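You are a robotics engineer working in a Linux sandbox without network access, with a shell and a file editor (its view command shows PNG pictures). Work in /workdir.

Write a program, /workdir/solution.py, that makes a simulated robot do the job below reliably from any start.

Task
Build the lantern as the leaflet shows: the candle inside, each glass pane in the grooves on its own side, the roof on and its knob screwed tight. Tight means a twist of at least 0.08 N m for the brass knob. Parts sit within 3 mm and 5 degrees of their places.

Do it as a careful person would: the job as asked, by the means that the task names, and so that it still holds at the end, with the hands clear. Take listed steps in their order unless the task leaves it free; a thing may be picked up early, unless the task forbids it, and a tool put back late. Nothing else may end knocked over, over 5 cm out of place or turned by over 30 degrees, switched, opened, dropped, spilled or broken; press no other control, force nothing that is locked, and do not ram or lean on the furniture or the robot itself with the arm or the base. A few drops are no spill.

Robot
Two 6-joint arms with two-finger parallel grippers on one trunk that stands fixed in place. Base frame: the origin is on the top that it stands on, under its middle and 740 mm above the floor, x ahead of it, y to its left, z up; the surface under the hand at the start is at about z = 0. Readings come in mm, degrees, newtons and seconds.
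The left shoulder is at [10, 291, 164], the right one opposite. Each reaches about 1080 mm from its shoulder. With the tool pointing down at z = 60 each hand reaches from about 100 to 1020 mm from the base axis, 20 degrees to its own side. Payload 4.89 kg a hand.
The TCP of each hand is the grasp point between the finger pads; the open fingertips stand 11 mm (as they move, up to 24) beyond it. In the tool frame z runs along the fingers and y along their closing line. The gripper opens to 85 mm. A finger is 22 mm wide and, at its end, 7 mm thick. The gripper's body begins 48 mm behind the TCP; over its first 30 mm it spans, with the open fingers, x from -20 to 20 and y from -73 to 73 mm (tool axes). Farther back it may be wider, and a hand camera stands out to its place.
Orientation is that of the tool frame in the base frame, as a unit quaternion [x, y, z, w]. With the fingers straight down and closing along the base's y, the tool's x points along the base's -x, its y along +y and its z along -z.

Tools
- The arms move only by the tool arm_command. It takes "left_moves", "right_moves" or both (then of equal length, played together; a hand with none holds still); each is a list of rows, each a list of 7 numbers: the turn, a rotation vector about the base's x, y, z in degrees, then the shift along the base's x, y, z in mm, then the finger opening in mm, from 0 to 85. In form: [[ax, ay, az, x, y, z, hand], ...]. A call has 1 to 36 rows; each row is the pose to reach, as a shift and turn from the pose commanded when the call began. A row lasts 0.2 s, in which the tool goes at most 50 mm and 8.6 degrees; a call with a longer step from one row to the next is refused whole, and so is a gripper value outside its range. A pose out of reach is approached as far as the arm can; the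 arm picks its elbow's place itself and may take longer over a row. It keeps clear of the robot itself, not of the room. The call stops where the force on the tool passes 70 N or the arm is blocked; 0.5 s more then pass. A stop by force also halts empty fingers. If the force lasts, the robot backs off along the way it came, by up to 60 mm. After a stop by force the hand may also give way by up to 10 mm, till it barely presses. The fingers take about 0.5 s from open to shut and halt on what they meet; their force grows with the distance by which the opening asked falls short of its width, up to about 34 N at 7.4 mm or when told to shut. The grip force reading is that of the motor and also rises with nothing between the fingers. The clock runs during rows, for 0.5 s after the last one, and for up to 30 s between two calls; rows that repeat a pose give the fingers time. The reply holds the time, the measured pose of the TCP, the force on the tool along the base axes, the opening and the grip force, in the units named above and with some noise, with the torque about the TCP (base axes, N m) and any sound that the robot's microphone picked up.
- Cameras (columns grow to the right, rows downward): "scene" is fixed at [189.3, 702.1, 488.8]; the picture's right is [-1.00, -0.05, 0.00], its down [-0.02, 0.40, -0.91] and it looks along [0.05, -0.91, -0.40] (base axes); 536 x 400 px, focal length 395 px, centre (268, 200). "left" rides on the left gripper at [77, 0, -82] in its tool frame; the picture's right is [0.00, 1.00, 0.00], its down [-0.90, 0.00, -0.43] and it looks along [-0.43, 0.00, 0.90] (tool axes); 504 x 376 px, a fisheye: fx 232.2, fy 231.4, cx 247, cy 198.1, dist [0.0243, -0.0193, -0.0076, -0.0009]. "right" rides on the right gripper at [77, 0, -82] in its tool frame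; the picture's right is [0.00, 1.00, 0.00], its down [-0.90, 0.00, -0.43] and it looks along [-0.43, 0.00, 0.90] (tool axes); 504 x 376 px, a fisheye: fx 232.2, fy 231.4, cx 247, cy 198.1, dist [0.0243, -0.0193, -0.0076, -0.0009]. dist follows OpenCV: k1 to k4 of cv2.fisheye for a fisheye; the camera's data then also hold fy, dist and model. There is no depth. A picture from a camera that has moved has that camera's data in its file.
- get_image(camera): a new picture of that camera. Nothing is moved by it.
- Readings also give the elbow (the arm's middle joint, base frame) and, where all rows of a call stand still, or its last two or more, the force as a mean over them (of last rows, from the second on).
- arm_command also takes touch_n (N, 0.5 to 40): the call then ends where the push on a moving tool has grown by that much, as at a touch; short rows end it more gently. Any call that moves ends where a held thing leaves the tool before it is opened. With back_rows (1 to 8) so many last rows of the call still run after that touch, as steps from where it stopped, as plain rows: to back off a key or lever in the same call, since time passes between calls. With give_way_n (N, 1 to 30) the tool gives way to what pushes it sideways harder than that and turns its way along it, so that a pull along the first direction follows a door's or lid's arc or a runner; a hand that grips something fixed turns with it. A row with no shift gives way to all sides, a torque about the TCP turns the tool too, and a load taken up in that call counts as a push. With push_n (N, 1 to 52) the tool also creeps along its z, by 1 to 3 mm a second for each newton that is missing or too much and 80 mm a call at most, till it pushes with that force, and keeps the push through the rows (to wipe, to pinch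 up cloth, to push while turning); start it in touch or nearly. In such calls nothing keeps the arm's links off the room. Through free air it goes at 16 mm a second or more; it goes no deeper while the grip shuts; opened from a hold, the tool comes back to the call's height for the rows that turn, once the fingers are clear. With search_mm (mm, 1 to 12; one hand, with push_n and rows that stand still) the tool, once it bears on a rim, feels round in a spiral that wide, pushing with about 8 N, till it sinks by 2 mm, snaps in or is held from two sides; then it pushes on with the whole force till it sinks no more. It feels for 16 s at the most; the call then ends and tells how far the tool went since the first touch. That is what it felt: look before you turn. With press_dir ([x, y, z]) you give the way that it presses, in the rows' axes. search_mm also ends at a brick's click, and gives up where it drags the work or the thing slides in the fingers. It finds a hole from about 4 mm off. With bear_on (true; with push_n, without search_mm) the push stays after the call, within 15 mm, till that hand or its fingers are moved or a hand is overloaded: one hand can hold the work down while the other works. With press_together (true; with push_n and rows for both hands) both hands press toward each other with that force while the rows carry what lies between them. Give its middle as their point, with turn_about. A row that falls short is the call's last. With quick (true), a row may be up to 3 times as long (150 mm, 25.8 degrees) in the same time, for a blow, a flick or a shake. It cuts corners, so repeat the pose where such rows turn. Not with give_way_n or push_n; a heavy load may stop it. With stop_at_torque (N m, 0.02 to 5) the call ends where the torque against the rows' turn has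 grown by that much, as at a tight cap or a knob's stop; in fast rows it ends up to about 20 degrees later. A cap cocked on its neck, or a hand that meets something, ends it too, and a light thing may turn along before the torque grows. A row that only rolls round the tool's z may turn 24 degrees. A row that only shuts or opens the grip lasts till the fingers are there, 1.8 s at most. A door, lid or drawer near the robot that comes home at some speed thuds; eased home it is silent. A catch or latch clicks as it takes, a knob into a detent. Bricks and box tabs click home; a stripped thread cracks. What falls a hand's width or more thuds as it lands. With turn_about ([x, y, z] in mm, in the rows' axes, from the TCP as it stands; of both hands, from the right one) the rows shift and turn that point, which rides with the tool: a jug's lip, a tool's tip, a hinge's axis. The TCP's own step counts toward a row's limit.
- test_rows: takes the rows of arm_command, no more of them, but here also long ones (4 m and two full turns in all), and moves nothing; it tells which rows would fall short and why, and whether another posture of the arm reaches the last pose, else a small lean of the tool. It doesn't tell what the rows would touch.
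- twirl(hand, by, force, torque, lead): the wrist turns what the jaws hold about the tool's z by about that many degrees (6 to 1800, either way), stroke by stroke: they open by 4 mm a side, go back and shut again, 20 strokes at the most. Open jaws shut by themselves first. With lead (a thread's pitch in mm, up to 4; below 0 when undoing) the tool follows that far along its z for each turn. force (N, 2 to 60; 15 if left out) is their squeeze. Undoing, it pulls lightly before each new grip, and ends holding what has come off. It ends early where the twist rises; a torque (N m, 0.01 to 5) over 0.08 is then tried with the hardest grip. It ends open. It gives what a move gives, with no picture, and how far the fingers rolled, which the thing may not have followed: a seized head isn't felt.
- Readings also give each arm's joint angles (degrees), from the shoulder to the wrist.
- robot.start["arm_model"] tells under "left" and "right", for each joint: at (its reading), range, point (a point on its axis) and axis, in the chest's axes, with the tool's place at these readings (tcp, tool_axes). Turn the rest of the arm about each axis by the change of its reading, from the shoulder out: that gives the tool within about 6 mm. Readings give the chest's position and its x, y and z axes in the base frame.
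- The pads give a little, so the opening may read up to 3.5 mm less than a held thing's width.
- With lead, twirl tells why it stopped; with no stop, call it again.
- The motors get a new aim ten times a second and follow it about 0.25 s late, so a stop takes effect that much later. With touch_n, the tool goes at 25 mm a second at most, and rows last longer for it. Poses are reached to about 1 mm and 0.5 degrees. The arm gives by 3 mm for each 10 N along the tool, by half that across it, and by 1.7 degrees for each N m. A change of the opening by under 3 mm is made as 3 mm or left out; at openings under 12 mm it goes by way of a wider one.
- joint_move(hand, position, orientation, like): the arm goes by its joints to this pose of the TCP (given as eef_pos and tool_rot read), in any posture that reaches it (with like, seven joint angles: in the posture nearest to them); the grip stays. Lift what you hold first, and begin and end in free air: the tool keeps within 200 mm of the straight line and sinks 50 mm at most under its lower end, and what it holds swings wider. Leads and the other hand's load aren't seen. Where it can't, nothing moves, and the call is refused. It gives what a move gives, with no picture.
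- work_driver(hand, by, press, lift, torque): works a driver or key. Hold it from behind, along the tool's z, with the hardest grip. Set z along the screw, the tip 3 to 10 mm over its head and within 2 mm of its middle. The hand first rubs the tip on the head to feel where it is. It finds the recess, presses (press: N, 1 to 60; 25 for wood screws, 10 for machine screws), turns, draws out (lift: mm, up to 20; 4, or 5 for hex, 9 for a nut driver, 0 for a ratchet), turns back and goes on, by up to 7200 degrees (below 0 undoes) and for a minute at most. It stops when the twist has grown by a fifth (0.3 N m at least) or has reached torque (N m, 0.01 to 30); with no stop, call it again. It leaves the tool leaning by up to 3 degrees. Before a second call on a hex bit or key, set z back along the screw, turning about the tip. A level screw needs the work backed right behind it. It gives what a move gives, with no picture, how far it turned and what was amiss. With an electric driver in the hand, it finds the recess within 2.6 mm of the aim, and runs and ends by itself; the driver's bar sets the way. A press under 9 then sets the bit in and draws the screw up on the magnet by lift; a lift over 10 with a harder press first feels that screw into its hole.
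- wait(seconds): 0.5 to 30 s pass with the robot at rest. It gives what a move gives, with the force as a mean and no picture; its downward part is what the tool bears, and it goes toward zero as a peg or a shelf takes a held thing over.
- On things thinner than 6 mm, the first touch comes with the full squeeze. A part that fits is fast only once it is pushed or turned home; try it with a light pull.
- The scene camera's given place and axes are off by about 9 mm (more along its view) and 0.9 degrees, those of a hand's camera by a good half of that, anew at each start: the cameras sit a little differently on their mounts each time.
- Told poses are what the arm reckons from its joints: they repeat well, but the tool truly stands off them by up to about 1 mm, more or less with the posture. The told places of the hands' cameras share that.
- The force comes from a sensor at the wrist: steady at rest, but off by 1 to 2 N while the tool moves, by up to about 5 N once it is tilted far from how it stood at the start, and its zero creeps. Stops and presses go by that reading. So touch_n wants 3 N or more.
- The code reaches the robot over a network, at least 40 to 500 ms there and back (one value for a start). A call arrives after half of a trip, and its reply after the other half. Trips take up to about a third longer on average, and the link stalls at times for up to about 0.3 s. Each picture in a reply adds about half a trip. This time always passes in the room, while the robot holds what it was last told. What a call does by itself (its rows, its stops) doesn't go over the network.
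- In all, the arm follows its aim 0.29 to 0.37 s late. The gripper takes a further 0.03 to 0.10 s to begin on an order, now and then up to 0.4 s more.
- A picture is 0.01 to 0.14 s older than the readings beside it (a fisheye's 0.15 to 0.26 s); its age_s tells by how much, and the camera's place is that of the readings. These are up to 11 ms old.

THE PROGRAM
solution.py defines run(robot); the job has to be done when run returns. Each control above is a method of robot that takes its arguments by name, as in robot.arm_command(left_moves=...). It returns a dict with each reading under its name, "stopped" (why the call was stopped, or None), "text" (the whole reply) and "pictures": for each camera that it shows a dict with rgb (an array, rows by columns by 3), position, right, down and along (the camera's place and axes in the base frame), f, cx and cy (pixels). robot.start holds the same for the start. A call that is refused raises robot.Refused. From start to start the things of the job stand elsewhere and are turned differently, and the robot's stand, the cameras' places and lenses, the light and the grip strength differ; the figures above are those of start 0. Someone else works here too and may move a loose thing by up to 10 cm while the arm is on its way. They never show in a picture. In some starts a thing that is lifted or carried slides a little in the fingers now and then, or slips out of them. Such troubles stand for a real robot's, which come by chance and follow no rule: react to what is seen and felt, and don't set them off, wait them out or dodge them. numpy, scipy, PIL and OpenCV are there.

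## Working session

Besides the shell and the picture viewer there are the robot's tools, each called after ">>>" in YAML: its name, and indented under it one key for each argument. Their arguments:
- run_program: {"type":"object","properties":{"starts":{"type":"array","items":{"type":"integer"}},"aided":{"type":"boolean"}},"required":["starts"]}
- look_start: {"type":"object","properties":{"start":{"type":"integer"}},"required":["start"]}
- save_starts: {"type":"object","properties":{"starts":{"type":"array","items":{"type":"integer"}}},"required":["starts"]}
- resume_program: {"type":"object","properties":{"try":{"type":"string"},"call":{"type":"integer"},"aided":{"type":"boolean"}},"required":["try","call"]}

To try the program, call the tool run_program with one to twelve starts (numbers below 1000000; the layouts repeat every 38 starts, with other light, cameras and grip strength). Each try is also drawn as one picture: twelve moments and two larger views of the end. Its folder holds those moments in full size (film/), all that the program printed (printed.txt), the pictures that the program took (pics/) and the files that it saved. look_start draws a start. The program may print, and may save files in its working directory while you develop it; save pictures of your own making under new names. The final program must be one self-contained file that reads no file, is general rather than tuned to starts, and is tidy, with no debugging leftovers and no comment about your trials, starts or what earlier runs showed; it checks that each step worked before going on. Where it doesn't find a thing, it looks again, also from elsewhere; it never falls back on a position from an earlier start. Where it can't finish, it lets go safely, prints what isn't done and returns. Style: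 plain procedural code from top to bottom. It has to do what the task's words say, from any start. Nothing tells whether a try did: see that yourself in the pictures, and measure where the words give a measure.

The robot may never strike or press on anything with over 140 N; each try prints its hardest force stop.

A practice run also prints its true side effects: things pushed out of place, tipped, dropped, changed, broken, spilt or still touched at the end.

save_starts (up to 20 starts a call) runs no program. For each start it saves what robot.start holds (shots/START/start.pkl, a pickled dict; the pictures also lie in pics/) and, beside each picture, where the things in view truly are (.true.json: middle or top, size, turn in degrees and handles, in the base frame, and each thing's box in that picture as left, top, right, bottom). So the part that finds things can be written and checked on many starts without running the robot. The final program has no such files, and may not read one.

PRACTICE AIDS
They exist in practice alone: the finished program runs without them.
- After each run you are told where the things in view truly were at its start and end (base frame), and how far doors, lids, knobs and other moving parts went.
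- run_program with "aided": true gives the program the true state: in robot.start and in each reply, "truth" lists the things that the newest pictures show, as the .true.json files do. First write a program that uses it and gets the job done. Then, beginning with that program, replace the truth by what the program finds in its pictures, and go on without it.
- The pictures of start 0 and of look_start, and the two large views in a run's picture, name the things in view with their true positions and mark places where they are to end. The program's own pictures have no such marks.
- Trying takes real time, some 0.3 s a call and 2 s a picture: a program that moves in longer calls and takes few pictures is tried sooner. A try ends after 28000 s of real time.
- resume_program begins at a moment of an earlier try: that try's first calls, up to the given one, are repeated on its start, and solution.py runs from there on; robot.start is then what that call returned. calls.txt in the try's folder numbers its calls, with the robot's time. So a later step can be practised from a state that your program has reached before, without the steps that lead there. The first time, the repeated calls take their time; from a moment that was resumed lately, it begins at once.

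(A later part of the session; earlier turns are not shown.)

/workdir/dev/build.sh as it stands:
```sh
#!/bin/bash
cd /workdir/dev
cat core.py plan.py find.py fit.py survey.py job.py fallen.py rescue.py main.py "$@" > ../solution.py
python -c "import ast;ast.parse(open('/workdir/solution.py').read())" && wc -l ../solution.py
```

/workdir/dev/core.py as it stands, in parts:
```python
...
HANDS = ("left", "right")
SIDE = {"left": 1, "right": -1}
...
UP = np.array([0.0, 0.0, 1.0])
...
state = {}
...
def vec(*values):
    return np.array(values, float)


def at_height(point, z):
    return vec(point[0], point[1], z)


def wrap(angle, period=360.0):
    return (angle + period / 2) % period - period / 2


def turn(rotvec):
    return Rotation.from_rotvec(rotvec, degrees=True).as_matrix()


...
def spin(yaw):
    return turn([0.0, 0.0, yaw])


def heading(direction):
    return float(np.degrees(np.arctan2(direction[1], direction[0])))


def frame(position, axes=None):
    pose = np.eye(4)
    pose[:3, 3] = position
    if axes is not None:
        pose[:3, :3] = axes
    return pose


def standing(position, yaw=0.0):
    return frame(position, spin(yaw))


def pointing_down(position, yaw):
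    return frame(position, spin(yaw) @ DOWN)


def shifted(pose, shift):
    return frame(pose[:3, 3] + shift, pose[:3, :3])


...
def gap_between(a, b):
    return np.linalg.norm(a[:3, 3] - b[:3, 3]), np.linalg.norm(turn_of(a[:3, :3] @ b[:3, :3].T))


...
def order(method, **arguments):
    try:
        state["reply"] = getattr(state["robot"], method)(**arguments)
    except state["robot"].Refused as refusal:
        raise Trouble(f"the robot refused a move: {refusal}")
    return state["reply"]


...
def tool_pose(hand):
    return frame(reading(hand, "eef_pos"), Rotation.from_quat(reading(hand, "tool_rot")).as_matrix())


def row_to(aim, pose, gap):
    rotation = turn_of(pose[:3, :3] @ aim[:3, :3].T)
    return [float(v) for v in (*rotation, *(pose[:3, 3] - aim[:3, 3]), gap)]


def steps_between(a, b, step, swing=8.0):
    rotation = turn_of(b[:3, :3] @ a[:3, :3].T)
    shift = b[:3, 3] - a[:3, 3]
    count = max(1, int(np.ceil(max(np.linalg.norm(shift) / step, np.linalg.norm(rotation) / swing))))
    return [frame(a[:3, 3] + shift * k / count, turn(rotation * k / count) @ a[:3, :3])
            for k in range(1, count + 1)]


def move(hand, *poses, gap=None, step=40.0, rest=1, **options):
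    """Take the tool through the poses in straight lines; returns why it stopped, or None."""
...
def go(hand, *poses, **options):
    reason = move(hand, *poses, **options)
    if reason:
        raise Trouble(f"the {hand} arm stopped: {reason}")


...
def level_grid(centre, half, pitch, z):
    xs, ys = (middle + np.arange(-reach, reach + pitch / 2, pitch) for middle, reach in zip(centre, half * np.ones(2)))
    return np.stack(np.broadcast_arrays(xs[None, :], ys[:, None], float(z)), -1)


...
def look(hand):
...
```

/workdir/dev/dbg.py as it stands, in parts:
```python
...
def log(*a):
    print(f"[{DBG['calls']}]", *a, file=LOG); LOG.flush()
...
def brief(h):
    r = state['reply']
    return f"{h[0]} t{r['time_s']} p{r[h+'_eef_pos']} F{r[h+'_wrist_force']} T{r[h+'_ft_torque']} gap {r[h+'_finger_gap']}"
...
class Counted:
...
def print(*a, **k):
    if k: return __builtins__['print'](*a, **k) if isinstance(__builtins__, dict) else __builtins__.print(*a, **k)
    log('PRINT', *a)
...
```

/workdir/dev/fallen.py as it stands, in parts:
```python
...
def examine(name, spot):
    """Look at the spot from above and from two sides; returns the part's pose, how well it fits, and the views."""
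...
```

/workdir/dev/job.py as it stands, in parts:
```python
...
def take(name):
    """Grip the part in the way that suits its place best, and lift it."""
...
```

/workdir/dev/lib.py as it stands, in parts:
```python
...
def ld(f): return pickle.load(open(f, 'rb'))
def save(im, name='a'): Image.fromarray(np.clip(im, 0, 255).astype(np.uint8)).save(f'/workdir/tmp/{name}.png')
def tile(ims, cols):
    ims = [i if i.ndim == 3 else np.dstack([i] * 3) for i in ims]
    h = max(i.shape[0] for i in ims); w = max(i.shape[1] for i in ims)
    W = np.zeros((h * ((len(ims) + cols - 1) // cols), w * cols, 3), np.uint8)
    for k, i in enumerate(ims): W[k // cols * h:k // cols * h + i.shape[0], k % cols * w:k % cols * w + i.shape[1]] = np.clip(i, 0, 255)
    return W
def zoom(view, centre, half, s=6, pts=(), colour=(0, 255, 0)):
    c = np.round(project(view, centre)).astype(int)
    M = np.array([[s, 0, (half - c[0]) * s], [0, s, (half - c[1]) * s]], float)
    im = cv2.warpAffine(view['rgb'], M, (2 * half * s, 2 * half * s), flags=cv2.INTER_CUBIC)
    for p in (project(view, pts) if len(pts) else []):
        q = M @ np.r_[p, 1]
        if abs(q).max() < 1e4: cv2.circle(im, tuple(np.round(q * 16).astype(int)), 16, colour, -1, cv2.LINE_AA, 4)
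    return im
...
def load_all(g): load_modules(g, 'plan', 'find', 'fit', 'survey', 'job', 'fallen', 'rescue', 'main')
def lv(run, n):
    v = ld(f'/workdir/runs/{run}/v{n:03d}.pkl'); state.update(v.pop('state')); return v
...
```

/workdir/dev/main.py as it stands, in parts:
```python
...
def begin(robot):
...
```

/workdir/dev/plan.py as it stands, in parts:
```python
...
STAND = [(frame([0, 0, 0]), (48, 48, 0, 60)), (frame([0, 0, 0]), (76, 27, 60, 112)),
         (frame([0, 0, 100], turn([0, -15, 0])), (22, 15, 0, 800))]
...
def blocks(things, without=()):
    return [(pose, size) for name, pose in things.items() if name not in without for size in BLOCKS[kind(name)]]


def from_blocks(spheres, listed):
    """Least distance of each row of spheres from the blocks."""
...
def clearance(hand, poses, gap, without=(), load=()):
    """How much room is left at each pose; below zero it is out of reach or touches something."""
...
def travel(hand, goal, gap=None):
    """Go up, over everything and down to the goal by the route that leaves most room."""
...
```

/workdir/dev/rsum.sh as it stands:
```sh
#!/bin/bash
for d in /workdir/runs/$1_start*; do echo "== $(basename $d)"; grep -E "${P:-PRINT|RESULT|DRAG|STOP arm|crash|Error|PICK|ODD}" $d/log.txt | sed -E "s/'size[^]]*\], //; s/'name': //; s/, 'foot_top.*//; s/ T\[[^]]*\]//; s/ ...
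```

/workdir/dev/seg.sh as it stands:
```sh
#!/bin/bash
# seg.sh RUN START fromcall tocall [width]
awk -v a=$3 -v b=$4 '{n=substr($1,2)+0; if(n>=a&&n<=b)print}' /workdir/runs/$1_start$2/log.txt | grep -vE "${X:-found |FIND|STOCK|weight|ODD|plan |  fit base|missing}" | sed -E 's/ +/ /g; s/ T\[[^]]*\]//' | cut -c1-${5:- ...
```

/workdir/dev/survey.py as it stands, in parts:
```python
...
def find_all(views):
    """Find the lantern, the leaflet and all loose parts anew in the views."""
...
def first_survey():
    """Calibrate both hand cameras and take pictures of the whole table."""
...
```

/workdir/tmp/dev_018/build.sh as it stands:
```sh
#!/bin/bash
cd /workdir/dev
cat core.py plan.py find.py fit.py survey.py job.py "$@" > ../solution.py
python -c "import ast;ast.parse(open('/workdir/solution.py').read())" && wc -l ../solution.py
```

```bash
cd /workdir; dev/seg.sh 040 117 440 670 165 | head -90; echo; dev/seg.sh 040 118 405 520 165
```

```text
[442] peck roof off [-0.5 0.2] -> above -0.1 r t803.6 p[216.3, 68.6, 182.1] F[0.3, 1.3, -2.0] gap 27.9
[447] fit roof v[78] s2 q[0.92] d[0.15 0.23 0. ] r[0. 0. 0.19] [216.11 68.64 125. ] y129.81 l[0. 0.] | err [ 0.1 -0.4 0. ] yaw -0.2 tilt 0
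[447] shows roof True False
[447] TAKE knob cpu 70
[451] fit knob v[79] s2 q[0.84] d[-0.01 0.01 0. ] r[0. 0. 0.] [361.69 114.21 0. ] y0.00 l[0. 0.] | err [1.7 0.2 0. ] yaw 0.0 tilt 0
[455] fit knob v[80] s2 q[0.88] d[-1.33 -0.47 0. ] r[0. 0. 0.] [360.36 113.73 0. ] y0.00 l[0. 0.] | err [ 0.4 -0.3 0. ] yaw 0.0 tilt 0
[461] fit knob v[81] s1.2 q[0.56] d[-0.26 -0.12 -0.02] r[-0. -0.01 0. ] [360.1 113.64 -0.02] y-0.00 l[-0.14 -0.06] | err [ 0.1 -0.4 -0. ] yaw 0.0 tilt 0
[461] fit knob v[81] s1.2 q[0.54] d[-0.27 0.11 0.01] r[-0. -0. 0.] [360.09 113.87 -0.29] y-0.00 l[-0.13 -0.06] | err [ 0.1 -0.1 -0.3] yaw 0.0 tilt 0
[461] fit knob v[81] s1.2 q[0.56] d[-0.26 -0.12 -0.02] r[-0. -0.01 0. ] [360.1 113.64 -0.02] y-0.00 l[-0.14 -0.06] | err [ 0.1 -0.4 -0. ] yaw 0.0 tilt 0
[461] fit knob v[81] s1.2 q[0.56] d[-0.26 -0.12 -0.02] r[-0. -0.01 0. ] [360.1 113.64 -0.02] y-0.00 l[-0.14 -0.06] | err [ 0.1 -0.4 -0. ] yaw 0.0 tilt 0
[461] fit knob v[81] s1.2 q[0.5] d[-0.24 -0.02 -0.03] r[ 0. -0. -0.] [360.12 113.74 -0.03] y-0.00 l[-0.13 -0.07] | err [ 0.1 -0.3 -0. ] yaw 0.0 tilt 0
[462] PUT right grip [ 0.24 -0.21 25.53] y-90.16 l[-0. 0.08]
[463] STOP arm_command stopped in row 5 (right hand): the held thing left the tool; the commanded pose is now the measured one
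[463] PRINT At the knob: the right arm stopped: stopped in row 5 (right hand): the held thing left the tool; the commanded pose is now the measured one.
[499] SPOT knob [396. 120. 14.] yaw 0 score 0.85
[511] search knob [90, 91, 92] [396. 122.2 11.6] tilt 166.0 | err [-0.5 -0. 1. ] yaw 0.0 tilt 180
[519] search knob [90, 91, 92, 93, 94] [395.8 121.2 12.7] tilt 87.2 | err [-0.1 1.4 -0.4] yaw 0.0 tilt 180
[519] fit knob v[90, 91, 92, 93, 94] s3 q[0.36 0.61 0.54 0.69 0.46] d[-0. 1.04 -0.68] r[ 4.66 0.33 -0. ] [402.94 135.59 10.98] y150.92 l[-25.24 -50.93] | err [ 0.2 2
[519] PICK knob tilt 82.8
[523] fit knob v[95] s2 q[0.49] d[ 0.38 -0.05 0.09] r[0.01 0.29 0. ] [403.24 135.34 10.94] y-26.07 l[-24.97 -51.06] | err [ 0.6 1.8 -0.4] yaw 0.0 tilt 180
[527] STOP arm_command stopped in row 3 (left hand): the held thing left the tool; the commanded pose is now the measured one
[527] PRINT At the knob: the left arm stopped: stopped in row 3 (left hand): the held thing left the tool; the commanded pose is now the measured one.
[562] SPOT knob [380. 108. 14.] yaw 0 score 0.87
[576] search knob [104, 105, 106] [376.6 106.1 15.7] tilt 1.7 | err [-1.5 0.1 0.2] yaw 0.0 tilt 180
[585] search knob [104, 105, 106, 107, 108] [376.5 105.4 14.7] tilt 52.9 | err [-0.8 1.3 0.2] yaw 0.0 tilt 180
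[585] fit knob v[104, 105, 106, 107, 108] s3 q[0.36 0.65 0.69 0.34 0.64] d[-0.73 -0.43 -1.48] r[-1.41 0.24 0. ] [381.41 117.63 3.97] y98.72 l[-16.26 -42.81] | err [-
[585] PICK knob tilt 53.1
[585] picked False l t1057.9 p[340.2, 116.0, 60.3] F[1.5, -1.1, 0.9] gap 85.2
[585] DRAG knob
[591] dragged l t1082.9 p[383.0, 98.8, 74.8] F[0.1, -1.3, 0.1] gap 0.0
[591] PRINT At the knob: the knob had to be pushed into the open.
[626] SPOT knob [372. 124. 14.] yaw 0 score 0.84
[640] search knob [117, 118, 119] [370. 124.8 16.3] tilt 39.0 | err [ 0.5 -0.7 1.3] yaw 0.0 tilt 180
[648] search knob [117, 118, 119, 120, 121] [371. 124.9 10.6] tilt 178.7 | err [ 0.1 -0.1 0.1] yaw 0.0 tilt 180
[648] fit knob v[117, 118, 119, 120, 121] s3 q[0.53 0.82 0.83 0.53 0.6 ] d[ 1. 0.41 -1.46] r[ 1.17 -4. 0.06] [372.25 124.26 27.56] y-14.13 l[-4.89 2.18] | err [ 0.1 
[648] TAKE knob cpu 118
[652] fit knob v[122] s2 q[0.89] d[ 0.02 -0. 0. ] r[0. 0. 0.] [370.5 126.28 0. ] y165.79 l[0. 0.] | err [-0.5 1.3 -0. ] yaw 0.0 tilt 180
[656] fit knob v[123] s2 q[0.68] d[-1.44 1.06 0. ] r[0. 0. 0.] [371.63 124.9 0. ] y165.79 l[0. 0.] | err [ 0.6 -0.1 -0. ] yaw 0.0 tilt 180
[662] fit knob v[124] s1.2 q[0.41] d[ 0.8 -1.16 -0.11] r[ 0.01 -0.02 -0. ] [371.08 126.2 -0.11] y165.78 l[0.1 0.02] | err [ 0.1 1.2 -0.1] yaw 0.0 tilt 179
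[662] fit knob v[124] s1.2 q[0.36] d[ 0.65 -1.07 -0.1 ] r[ 0.01 -0.01 -0. ] [371.2 126.08 -0.4 ] y165.78 l[0.09 0.02] | err [ 0.2 1.1 -0.4] yaw 0.0 tilt 179
[662] fit knob v[124] s1.2 q[0.41] d[ 0.8 -1.16 -0.11] r[ 0.01 -0.02 -0. ] [371.08 126.2 -0.11] y165.78 l[0.1 0.02] | err [ 0.1 1.2 -0.1] yaw 0.0 tilt 179
[662] fit knob v[124] s1.2 q[0.41] d[ 0.8 -1.16 -0.11] r[ 0.01 -0.02 -0. ] [371.08 126.2 -0.11] y165.78 l[0.1 0.02] | err [ 0.1 1.2 -0.1] yaw 0.0 tilt 179
[662] fit knob v[124] s1.2 q[0.35] d[ 0.35 -0.68 -0.13] r[-0. -0. 0.] [371.39 125.63 -0.13] y165.78 l[0.08 0.01] | err [ 0.4 0.6 -0.1] yaw 0.0 tilt 179
[663] STOP arm_command stopped in row 6 (left hand): the held thing left the tool; the commanded pose is now the measured one
[663] PRINT At the knob: the left arm stopped: stopped in row 6 (left hand): the held thing left the tool; the commanded pose is now the measured one.

[405] peck blue off [0.1 0.1] -> above 0.5 r t697.6 p[153.5, -59.5, 116.3] F[-0.8, -1.1, 0.0] gap 2.8
[411] shows blue True 0.522505423601936
[411] TAKE roof cpu 68
[417] fit roof v[73] s2 q[0.91] d[-0. 0. 0.] r[0. 0. 0.01] [ 147.91 -231.41 0. ] y26.51 l[0. 0.] | err [ 0.9 0.6 -0. ] yaw 0.5 tilt 0
[421] fit roof v[74] s2 q[0.91] d[-0.37 -0.6 0. ] r[ 0. 0. -0.06] [ 147.85 -232.11 0. ] y26.45 l[0. 0.] | err [ 0.9 -0.1 -0. ] yaw 0.4 tilt 0
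[427] fit roof v[75] s1.2 q[0.9] d[ 0.34 -0.14 -0.27] r[-0. -0.14 -0.02] [ 148.5 -231.98 -0.26] y26.50 l[-0.33 -0.12] | err [ 0.3 -0. -0.3] yaw 0.5 tilt 0
[427] fit roof v[75] s1.2 q[0.9] d[ 0.35 -0.23 -0.19] r[-0. -0.14 0. ] [ 148.55 -232.06 -0.48] y26.52 l[-0.33 -0.12] | err [ 0.4 -0.1 -0.5] yaw 0.5 tilt 0
[427] fit roof v[75] s1.2 q[0.89] d[ 0.34 -0.19 -0.27] r[-0.01 -0.14 -0.02] [ 148.49 -231.95 -0.27] y26.50 l[-0.29 -0.21] | err [ 0.3 -0.1 -0.3] yaw 0.5 tilt 0
[427] fit roof v[75] s1.2 q[0.9] d[ 0.34 -0.08 -0.25] r[-0. -0.14 -0.01] [ 148.51 -232. -0.25] y26.50 l[-0.38 -0.03] | err [ 0.3 -0. -0.3] yaw 0.5 tilt 0
[427] fit roof v[75] s1.2 q[0.9] d[ 0.35 -0.13 -0.26] r[-0.02 -0.08 -0.01] [ 148.51 -231.97 -0.26] y26.50 l[-0.28 -0.08] | err [ 0.4 -0. -0.3] yaw 0.5 tilt 0
[428] PUT left grip [-0.28 0.41 56.66] y90.48 l[-0.08 0.5 ]
[429] STOP arm_command stopped in row 4 (left hand): the held thing left the tool; the commanded pose is now the measured one
[429] PRINT At the roof: the left arm stopped: stopped in row 4 (left hand): the held thing left the tool; the commanded pose is now the measured one.
[465] SPOT roof [ 152. -224. 30.] yaw 0 score 0.92
[479] search roof [84, 85, 86] [ 146.6 -233.7 41.7] tilt 0.5 | err [-0.5 -0.8 0.7] yaw -0.3 tilt 0
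[487] search roof [84, 85, 86, 87, 88] [ 145.7 -233.1 41.3] tilt 0.2 | err [-1.3 -0.1 0.3] yaw -0.7 tilt 0
[487] fit roof v[84, 85, 86, 87, 88] s3 q[0.89 0.95 0.94 0.79 0.88] d[-0.86 0.85 -0.71] r[ 0.14 -0.29 0.58] [ 147. -233.41 -0.41] y-152.12 l[-0.02 0.25] | err [-0. -
[487] TAKE roof cpu 86
[491] fit roof v[89] s2 q[0.89] d[-0. 0. 0.] r[ 0. 0. -0.01] [ 147.12 -233.96 0. ] y-151.77 l[0. 0.] | err [ 0.1 -1. -0. ] yaw 0.2 tilt 0
[495] fit roof v[90] s2 q[0.88] d[ 0.3 -0.34 0. ] r[ 0. 0. -0.27] [ 146.69 -233.81 0. ] y-152.04 l[0. 0.] | err [-0.3 -0.8 -0. ] yaw -0.0 tilt 0
[501] fit roof v[91] s1.2 q[0.96] d[ 0.47 0.52 -0.31] r[ 0.2 -0.01 -0.06] [ 146.65 -234.57 -0.31] y-152.07 l[-0.24 0.31] | err [-0.5 -0.4 -0.3] yaw -0.1 tilt 0
[501] fit roof v[91] s1.2 q[0.96] d[ 0.57 0.52 -0.23] r[ 0.2 -0.01 -0.08] [ 146.56 -234.62 -0.53] y-152.09 l[-0.23 0.3 ] | err [-0.6 -0.5 -0.5] yaw -0.1 tilt 0
[501] fit roof v[91] s1.2 q[0.96] d[ 0.52 0.52 -0.31] r[ 0.2 -0.01 -0.06] [ 146.67 -234.56 -0.31] y-152.06 l[-0.32 0.26] | err [-0.5 -0.4 -0.3] yaw -0.1 tilt 0
[501] fit roof v[91] s1.2 q[0.96] d[ 0.41 0.52 -0.3 ] r[ 0.2 -0.01 -0.07] [ 146.63 -234.58 -0.3 ] y-152.08 l[-0.15 0.35] | err [-0.5 -0.4 -0.3] yaw -0.1 tilt 0
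[501] fit roof v[91] s1.2 q[0.96] d[ 0.47 0.53 -0.31] r[ 0.11 -0.03 -0.08] [ 146.65 -234.58 -0.31] y-152.09 l[-0.18 0.24] | err [-0.4 -0.5 -0.3] yaw -0.1 tilt 0
[502] PRINT At the roof: the roof is not between the fingers.
```

```bash
cd /workdir; sed -n '426,431p;499,504p' runs/040_start118/calls.txt | cut -c1-260; dev/seg.sh 040 118 502 503 250; X=zzz dev/seg.sh 040 118 502 540 200 | grep -E "STOCK|ODD|found roof|missing"; ls runs/040_start118 | head -30 | tr '\n' ' '; X=zzz dev/seg.sh 040 121 420 470 200 | grep -E "STOCK|ODD|found roof|missing|STOP|PUT"
```

```text
426 730.8 s wait
427 731.0 s get_image
428 733.5 s arm_command
429 735.0 s arm_command
430 736.8 s wait
431 738.4 s arm_command
499 862.5 s arm_command
500 863.8 s wait
501 864.0 s get_image
502 866.4 s arm_command
503 868.1 s wait
504 869.7 s arm_command
[502] PRINT At the roof: the roof is not between the fingers.
[502] STOCK l t866.4 p[146.5, -233.6, 79.2] F[0.0, 0.3, -0.4] gap 5.6 roof
[538] found roof score 0.89 moved 1.5 q0.91 [ 147.63 -233.45 0. ] y27.65 l[0. 0.] | err [0.6 0.6 0. ] yaw -0.3 tilt 0
[538] missing []
calls.txt film film.png log.txt pics printed.txt solution.py state105.pkl state144.pkl state182.pkl state220.pkl state258.pkl state297.pkl state333.pkl state376.pkl state411.pkl state465.pkl state487.pkl state538.pkl state560.pkl state599.pkl state642.pkl state68.pkl v001.pkl v002.pkl v003.pkl v004.pkl v005.pkl v006.pkl v007.pkl [425] PUT left grip [-0.38 0.72 56.13] y89.98 l[-0.11 0.05]
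[426] STOP arm_command stopped in row 4 (left hand): the held thing left the tool; the commanded pose is now the measured one
[426] STOCK l t656.5 p[116.9, -211.2, 215.7] F[0.2, 0.5, -0.1] gap 0.0 roof
[462] found roof score 0.89 moved 4.9 q0.99 [ 115.23 -209.3 0. ] y44.65 l[0. 0.] | err [ 0.2 1.7 -0. ] yaw -0.4 tilt 0
[462] missing []
```

```bash
cd /workdir/dev; cat > /tmp/a.py <<'EOF'
from lib import *
load_all(globals())
s=ld('/workdir/shots/0/start.pkl'); print(s['arm_model']['left']['range'])
ims=[]
for n in (90,91,92,93,94,95,117,120,121,122,123,79):
    v=lv('040_start117',n)
    t=[t for t in v['truth'] if 'knob' in t['name']]
    if not t: continue
    c=np.array(t[0]['centre']); d=np.linalg.norm(v['pose'][:3,3]-c)
    h=int(232*24/d); ims.append(cv2.resize(zoom(v,c,h,8),(260,260)))
    print(n,round(d),np.round(v['pose'][:3,3]-c))
save(tile(ims,6))
EOF
PYTHONPATH=.:$PYTHONPATH python /tmp/a.py
```

```text
[[-170.0, 170.0], [-95.0, 112.0], [0.0, 0.0], [2.0, 164.0], [-66.0, 273.0], [-170.0, 170.0], [-175.0, 175.0]]
90 304 [  0.  -3. 304.]
91 327 [-104.   58.  304.]
92 328 [-104.  -64.  304.]
93 163 [-50. -97. 122.]
94 162 [ 47.  97. 121.]
95 167 [ 43.  92. 132.]
117 305 [  3.  -2. 305.]
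120 163 [ -37. -102.  122.]
121 163 [ 35. 102. 122.]
122 314 [ 50.  54. 305.]
123 156 [-20.  66. 140.]
79 318 [-64. -46. 308.]
```

View /workdir/tmp/a.png

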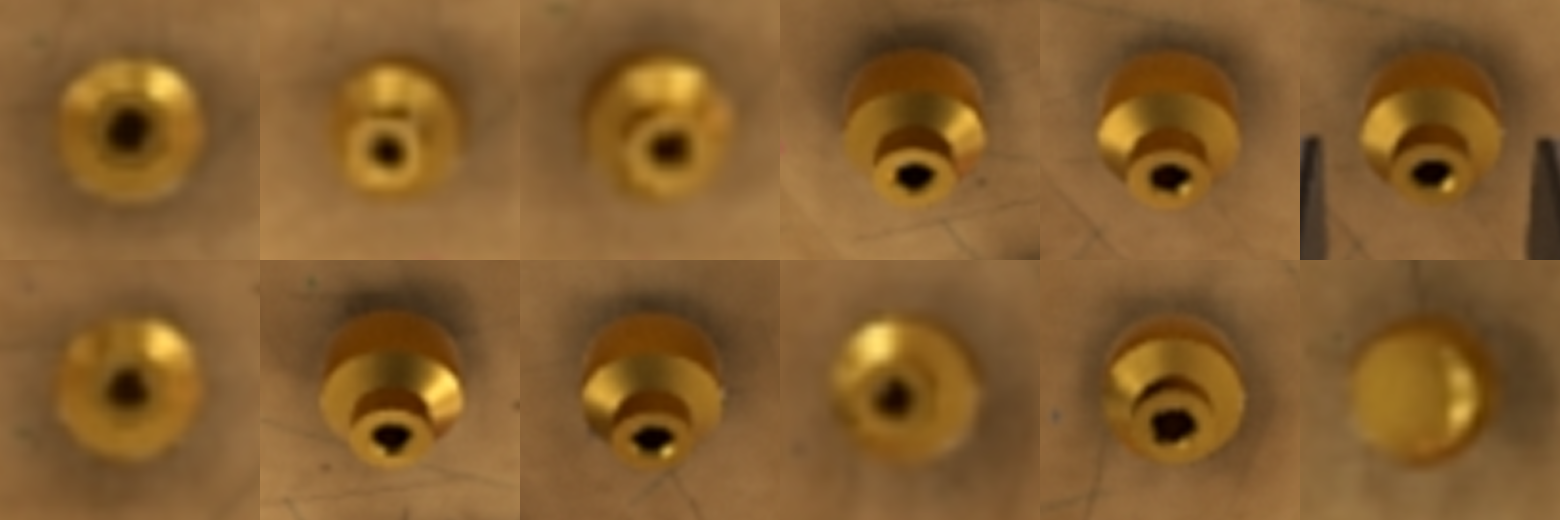

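```bash
cd /workdir
cat > dev/x.py <<'EOF'
def run(robot):
    try:
        begin(Counted(robot)); find_all(first_survey()); T=state['things']
        rng=np.random.default_rng(int(abs(T['base'][0,3]*100)))
        take('knob'); h=state['hand']
        spots=level_grid(vec(330,0,0),vec(100,300),20,10).reshape(-1,3)
        room=from_blocks(np.c_[spots,np.zeros(len(spots))][:,None],blocks(T)+STAND); free=spots[np.argmax(room)]; log('free',free,room.max())
        for n in range(7):
            h=state['hand']
            a=pointing_down(at_height(free+vec(-30,0,0),rng.uniform(120,260)),0); travel(h,a); b=shifted(a,vec(*rng.uniform(0,50,1),*rng.normal(0,10,2)))
            b=frame(b[:3,3],turn(rng.normal(0,5,3))@b[:3,:3])
            P=steps_between(a,b,gap_between(a,b)[0]/5); rows=[row_to(a,p,0 if k<len(P)-2 else 40) for k,p in enumerate(P)]
            order('arm_command',**{h+'_moves':rows+[rows[-1]]*3}); state[h].update(aim=tool_pose(h),gap=60.0,held=None); state['failed grips'].clear()
            travel(h,pointing_down(at_height(free,330),0),gap=85); order('wait',seconds=2); v=look(h)
            t=[t for t in v['truth'] if 'knob' in t['name']]
            if not t: log('lost'); break
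            t=t[0]; log('FELL',t)
            pose,q,views=examine('knob',standing(vec(*t['centre'][:2],14)))
            t=[t for t in views[-1]['truth'] if 'knob' in t['name']][0]; log('SEEN',[v['id'] for v in views],t)
            h=state['hand']; T.pop('knob')
            yaws=sorted(range(-90,91,15),key=lambda y:abs(y)); yaw=0
            if 30<t['tilt']<150: yaw=wrap(heading(pose[:3,2]),180)
            g=pointing_down(vec(*t['centre'][:2],28),yaw); travel(h,shifted(g,50*UP),gap=50); move(h,g,step=5,touch_n=6); go(h,gap=0,rest=2); log(brief(h)); go(h,shifted(g,30*UP),step=5)
        for h in HANDS:
            travel(h,frame([380,0,450],spin(-30*SIDE[h])@turn([0,90,0]))); log(h,state['reply'][h+'_joint angles'])
            for e in (30,60,75,90):
                g=frame([380,0,450],spin(-30*SIDE[h])@turn([0,90-e,0]))
                r=state['robot'].test_rows(**{h+'_moves':[row_to(state[h]['aim'],g,40)]}); log(e,clearance(h,[g],30),r['text'][:200])
    except Exception: log('END crash',traceback.format_exc())
EOF
dev/build.sh dbg.py x.py
```

```text
1882 ../solution.py
```

>>> run_program:
  starts: [2,5,9]
  aided: true

```text
start 2: the program ran to its end; ended at 197 s after 112 calls; force stops 0; side effects: lantern post1 is still touched; picture: runs/041_start2/film.png
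truly, at the start (base frame, mm): lantern base middle [368.0, -22.0, 15.0], turned -86.0 degrees; grooved post middle [316.0, -147.0, 71.0], turned 128.0 degrees; grooved post middle [346.0, -185.0, 71.0], turned -142.0 degrees; grooved post middle [375.0, -223.0, 71.0], turned 128.0 degrees; grooved post middle [405.0, -261.0, 71.0], turned -142.0 degrees; battery candle middle [163.0, 48.0, 17.0], turned -11.0 degrees; glass pane middle [164.0, 259.0, 60.0], turned -103.0 degrees; glass pane middle [327.0, 224.0, 60.0], turned -110.0 degrees; glass pane middle [190.0, 370.0, 60.0], turned -103.0 degrees; glass pane middle [292.0, 116.0, 60.0], turned -110.0 degrees; copper roof middle [184.0, -227.0, 32.0], turned 175.0 degrees; brass knob middle [49.0, 115.0, 13.0], turned 80.0 degrees; lantern leaflet middle [596.0, 18.0, 133.0], turned -98.0 degrees; pane holder middle [309.0, 170.0, 10.0], turned -110.0 degrees; post holder middle [360.0, -204.0, 11.0], turned -52.0 degrees
truly, at the end (base frame, mm): lantern base middle [397.0, 55.0, 15.0], turned -85.0 degrees; grooved post middle [319.0, -141.0, 71.0], turned 129.0 degrees; grooved post middle [348.0, -178.0, 71.0], turned -141.0 degrees; grooved post middle [379.0, -215.0, 71.0], turned 129.0 degrees; grooved post middle [409.0, -252.0, 71.0], turned -141.0 degrees; battery candle middle [163.0, 48.0, 17.0], turned -11.0 degrees; glass pane middle [164.0, 259.0, 60.0], turned -103.0 degrees; glass pane middle [327.0, 224.0, 60.0], turned -110.0 degrees; glass pane middle [190.0, 370.0, 60.0], turned -103.0 degrees; glass pane middle [292.0, 116.0, 60.0], turned -110.0 degrees; copper roof middle [184.0, -227.0, 32.0], turned 175.0 degrees; brass knob middle [284.0, -118.0, 13.0], turned 30.0 degrees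; post holder middle [363.0, -196.0, 11.0], turned -51.0 degrees; pane holder middle [309.0, 170.0, 10.0], turned -110.0 degrees; lantern leaflet middle [596.0, 18.0, 133.0], turned -98.0 degrees; pane holder middle [176.0, 315.0, 10.0], turned -103.0 degrees

start 5: the program ran to its end; ended at 593 s after 326 calls; force stops 0; side effects: lantern knob is still touched; lantern knob was dropped, not set down; picture: runs/041_start5/film.png
truly, at the start (base frame, mm): lantern base middle [299.0, 53.0, 15.0], turned -172.0 degrees; grooved post middle [380.0, -121.0, 71.0], turned 101.0 degrees; grooved post middle [389.0, -168.0, 71.0], turned -169.0 degrees; grooved post middle [398.0, -215.0, 71.0], turned 101.0 degrees; grooved post middle [407.0, -262.0, 71.0], turned -169.0 degrees; battery candle middle [240.0, -140.0, 17.0], turned -114.0 degrees; glass pane middle [163.0, 166.0, 60.0], turned -71.0 degrees; glass pane middle [277.0, 309.0, 60.0], turned -94.0 degrees; glass pane middle [130.0, 275.0, 60.0], turned -71.0 degrees; glass pane middle [271.0, 195.0, 60.0], turned -94.0 degrees; copper roof middle [188.0, -287.0, 32.0], turned 137.0 degrees; brass knob middle [402.0, 108.0, 13.0], turned 67.0 degrees; pane holder middle [274.0, 252.0, 10.0], turned -94.0 degrees; pane holder middle [146.0, 220.0, 10.0], turned -71.0 degrees; lantern leaflet middle [593.0, 27.0, 133.0], turned -79.0 degrees; post holder middle [394.0, -192.0, 11.0], turned -79.0 degrees
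truly, at the end (base frame, mm): lantern base middle [299.0, 53.0, 15.0], turned -172.0 degrees; grooved post middle [380.0, -121.0, 71.0], turned 101.0 degrees; grooved post middle [389.0, -168.0, 71.0], turned -169.0 degrees; grooved post middle [398.0, -215.0, 71.0], turned 101.0 degrees; grooved post middle [407.0, -262.0, 71.0], turned -169.0 degrees; battery candle middle [240.0, -140.0, 17.0], turned -114.0 degrees; glass pane middle [168.0, 168.0, 60.0], turned -72.0 degrees; glass pane middle [277.0, 309.0, 60.0], turned -94.0 degrees; glass pane middle [134.0, 276.0, 60.0], turned -72.0 degrees; glass pane middle [271.0, 195.0, 60.0], turned -94.0 degrees; copper roof middle [188.0, -287.0, 32.0], turned 137.0 degrees; brass knob middle [394.0, 8.0, 451.0], turned -61.0 degrees; lantern leaflet middle [593.0, 27.0, 133.0], turned -79.0 degrees

start 9: the program ran to its end; ended at 236 s after 112 calls; force stops 0; side effects: none; picture: runs/041_start9/film.png
truly, at the start (base frame, mm): lantern base middle [358.0, 46.0, 15.0], turned 107.0 degrees; grooved post middle [414.0, -137.0, 71.0], turned 72.0 degrees; grooved post middle [399.0, -182.0, 71.0], turned 162.0 degrees; grooved post middle [385.0, -228.0, 71.0], turned 72.0 degrees; grooved post middle [370.0, -274.0, 71.0], turned 162.0 degrees; battery candle middle [164.0, 77.0, 17.0], turned 48.0 degrees; glass pane middle [186.0, 179.0, 60.0], turned -101.0 degrees; glass pane middle [334.0, 316.0, 60.0], turned -97.0 degrees; glass pane middle [208.0, 290.0, 60.0], turned -101.0 degrees; glass pane middle [323.0, 203.0, 60.0], turned -97.0 degrees; copper roof middle [95.0, -164.0, 32.0], turned -151.0 degrees; brass knob middle [239.0, 20.0, 13.0], turned 85.0 degrees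; lantern leaflet middle [609.0, 56.0, 133.0], turned -82.0 degrees; post holder middle [392.0, -205.0, 11.0], turned -108.0 degrees
truly, at the end (base frame, mm): lantern base middle [358.0, 46.0, 15.0], turned 107.0 degrees; grooved post middle [414.0, -137.0, 71.0], turned 72.0 degrees; grooved post middle [399.0, -182.0, 71.0], turned 162.0 degrees; grooved post middle [385.0, -228.0, 71.0], turned 72.0 degrees; grooved post middle [370.0, -274.0, 71.0], turned 162.0 degrees; battery candle middle [164.0, 77.0, 17.0], turned 48.0 degrees; glass pane middle [186.0, 179.0, 60.0], turned -101.0 degrees; glass pane middle [334.0, 316.0, 60.0], turned -97.0 degrees; glass pane middle [208.0, 290.0, 60.0], turned -101.0 degrees; glass pane middle [323.0, 203.0, 60.0], turned -97.0 degrees; copper roof middle [94.0, -164.0, 32.0], turned -151.0 degrees; brass knob middle [62.0, -18.0, 13.0], turned 88.0 degrees; pane holder middle [195.0, 235.0, 10.0], turned -101.0 degrees; post holder middle [392.0, -205.0, 11.0], turned -108.0 degrees; pane holder middle [329.0, 260.0, 10.0], turned -97.0 degrees
```

```bash
cd /workdir; for s in 2 5 9; do echo == $s; grep -E "free|FELL|SEEN|lost|Trouble|STOP|\] (left|right|[0-9]+ \[)|\] [lr] t" runs/041_start$s/log.txt | sed -E "s/'size[^]]*\], //; s/'name': 'brass knob', //; s/'//g; s/ T\[[^]]*\]//" | cut -c1-230; done
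```

```text
== 2
[83] free [230. -60.  10.] 80.73087787712885
[91] FELL {centre: [286.0, -117.0, 13.0], yaw: 28.0, tilt: 180, foot_top_z: [0.0, 26.0]}
[107] SEEN [23, 24, 25, 26] {centre: [286.0, -117.0, 13.0], yaw: 28.0, tilt: 180, foot_top_z: [0.0, 26.0]}
[111] l t196.4 p[287.0, -116.9, 47.5] F[0.5, 2.5, 11.8] gap 15.2
[112] STOP arm_command stopped in row 3 (left hand): the held thing left the tool; the commanded pose is now the measured one
    raise Trouble(f"the {hand} arm stopped: {reason}")
<run_path>.Trouble: the left arm stopped: stopped in row 3 (left hand): the held thing left the tool; the commanded pose is now the measured one
== 5
[83] free [410. 300.  10.] 99.1575441812698
[91] FELL {centre: [369.0, 289.0, 13.0], yaw: 148.0, tilt: 90, foot_top_z: [-2.0, 28.0]}
[113] SEEN [23, 24, 25, 26, 27] {centre: [369.0, 289.0, 13.0], yaw: 148.0, tilt: 90, foot_top_z: [-2.0, 28.0]}
[117] r t215.2 p[369.1, 288.8, 28.1] F[-0.1, -0.3, 1.3] gap 25.6
[126] FELL {centre: [460.0, 282.0, 13.0], yaw: 122.0, tilt: 180, foot_top_z: [0.0, 26.0]}
[147] SEEN [29, 30, 31, 32, 33] {centre: [460.0, 282.0, 13.0], yaw: 122.0, tilt: 180, foot_top_z: [0.0, 26.0]}
[151] r t279.6 p[460.2, 281.8, 27.9] F[0.1, 0.3, 0.2] gap 25.9
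[160] FELL {centre: [366.0, 406.0, 13.0], yaw: -22.0, tilt: 59, foot_top_z: [-9.0, 34.0]}
[172] SEEN [35, 36, 37] {centre: [366.0, 406.0, 13.0], yaw: -22.0, tilt: 59, foot_top_z: [-9.0, 34.0]}
[176] r t326.0 p[365.5, 405.7, 28.8] F[0.4, -0.4, 3.0] gap 25.6
[185] FELL {centre: [368.0, 301.0, 13.0], yaw: -53.0, tilt: 180, foot_top_z: [0.0, 26.0]}
[205] SEEN [39, 40, 41, 42, 43] {centre: [368.0, 301.0, 13.0], yaw: -53.0, tilt: 180, foot_top_z: [0.0, 26.0]}
[209] r t386.7 p[368.7, 300.6, 28.2] F[0.6, 0.1, 0.2] gap 25.9
[218] FELL {centre: [400.0, 301.0, 13.0], yaw: -58.0, tilt: 90, foot_top_z: [-1.0, 27.0]}
[238] SEEN [45, 46, 47, 48, 49] {centre: [400.0, 301.0, 13.0], yaw: -58.0, tilt: 90, foot_top_z: [-1.0, 27.0]}
[242] r t445.3 p[400.1, 300.6, 28.0] F[0.5, -0.3, -0.1] gap 26.5
[251] FELL {centre: [467.0, 266.0, 15.0], yaw: -115.0, tilt: 127, foot_top_z: [-6.0, 35.0]}
[272] SEEN [51, 52, 53, 54, 55] {centre: [467.0, 266.0, 15.0], yaw: -115.0, tilt: 127, foot_top_z: [-6.0, 35.0]}
[276] r t508.9 p[467.3, 266.6, 28.8] F[-0.5, 0.0, 0.2] gap 25.9
[285] FELL {centre: [368.0, 304.0, 13.0], yaw: -94.0, tilt: 180, foot_top_z: [0.0, 26.0]}
[305] SEEN [57, 58, 59, 60, 61] {centre: [368.0, 304.0, 13.0], yaw: -94.0, tilt: 180, foot_top_z: [0.0, 26.0]}
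[309] r t567.0 p[368.1, 303.6, 28.2] F[-0.3, -0.1, 0.7] gap 25.9
[314] left [45.0, -2.9, 0.0, 130.4, 217.4, 105.1, 0.2]
[315] 30 [59.28] every row is in reach
[316] 60 [56.73] left hand would fall short: row 1 (row 1: joint 4 at its end (1 is at the shoulder); short by 1.0 mm and 24.0 degrees; another posture of the arm reaches the last pose)
[317] 75 [48.89] left hand would fall short: row 1 (row 1: joint 4 at its end (1 is at the shoulder); short by 1.0 mm and 39.0 degrees; another posture of the arm reaches the last pose)
[318] 90 [24.77] left hand would fall short: row 1 (row 1: joint 4 at its end (1 is at the shoulder); short by 1.0 mm and 54.0 degrees; another posture of the arm reaches the last pose)
[322] right [45.0, -3.1, 0.0, 130.3, 216.9, 105.2, 0.5]
[323] 30 [69.29] every row is in reach
[324] 60 [18.54] right hand would fall short: row 1 (row 1: joint 4 at its end (1 is at the shoulder); short by 1.0 mm and 24.0 degrees; another posture of the arm reaches the last pose)
[325] 75 [64.21] right hand would fall short: row 1 (row 1: joint 4 at its end (1 is at the shoulder); short by 1.0 mm and 38.0 degrees; another posture of the arm reaches the last pose)
[326] 90 [40.78] right hand would fall short: row 1 (row 1: joint 4 at its end (1 is at the shoulder); short by 1.0 mm and 54.0 degrees; another posture of the arm reaches the last pose)
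== 9
[83] free [ 270. -140.   10.] 102.90490715303073
[90] FELL {centre: [62.0, -18.0, 13.0], yaw: 88.0, tilt: 59, foot_top_z: [-9.0, 35.0]}
[110] SEEN [23, 24, 25, 26, 27] {centre: [62.0, -18.0, 13.0], yaw: 88.0, tilt: 59, foot_top_z: [-9.0, 35.0]}
    raise Trouble(f"the {hand} arm stopped: {reason}")
<run_path>.Trouble: the left arm stopped: it fell short
```

```bash
cd /workdir/dev; cat > /tmp/a.py <<'EOF'
from lib import *
load_all(globals())
ims=[];ms=[]
for run,ns in (('041_start5',(23,26,27,35,37,45,48,49,51,54,55)),('041_start9',(23,26,27)),('040_start117',(93,123))):
  for n in ns:
    v=lv(run,n)
    t=[t for t in v['truth'] if 'knob' in t['name']]
    if not t: continue
    c=np.array(t[0]['centre']); d=np.linalg.norm(v['pose'][:3,3]-c)
    h=int(232*26/d); ims.append(cv2.resize(zoom(v,c,h,8),(190,190)))
    rgb=cv2.GaussianBlur(v['rgb'].astype(np.float32),(0,0),0.7)+6; m=np.log(rgb[...,2]/rgb[...,:2].mean(2)); m=m-np.median(m)
    ms.append(cv2.resize(zoom({**v,'rgb':np.clip(-m*300,0,255).astype(np.uint8)},c,h,8),(190,190)))
save(tile(ims[:8]+ms[:8]+ims[8:]+ms[8:],8))
EOF
PYTHONPATH=.:$PYTHONPATH python /tmp/a.py
```

```text
(no output)
```

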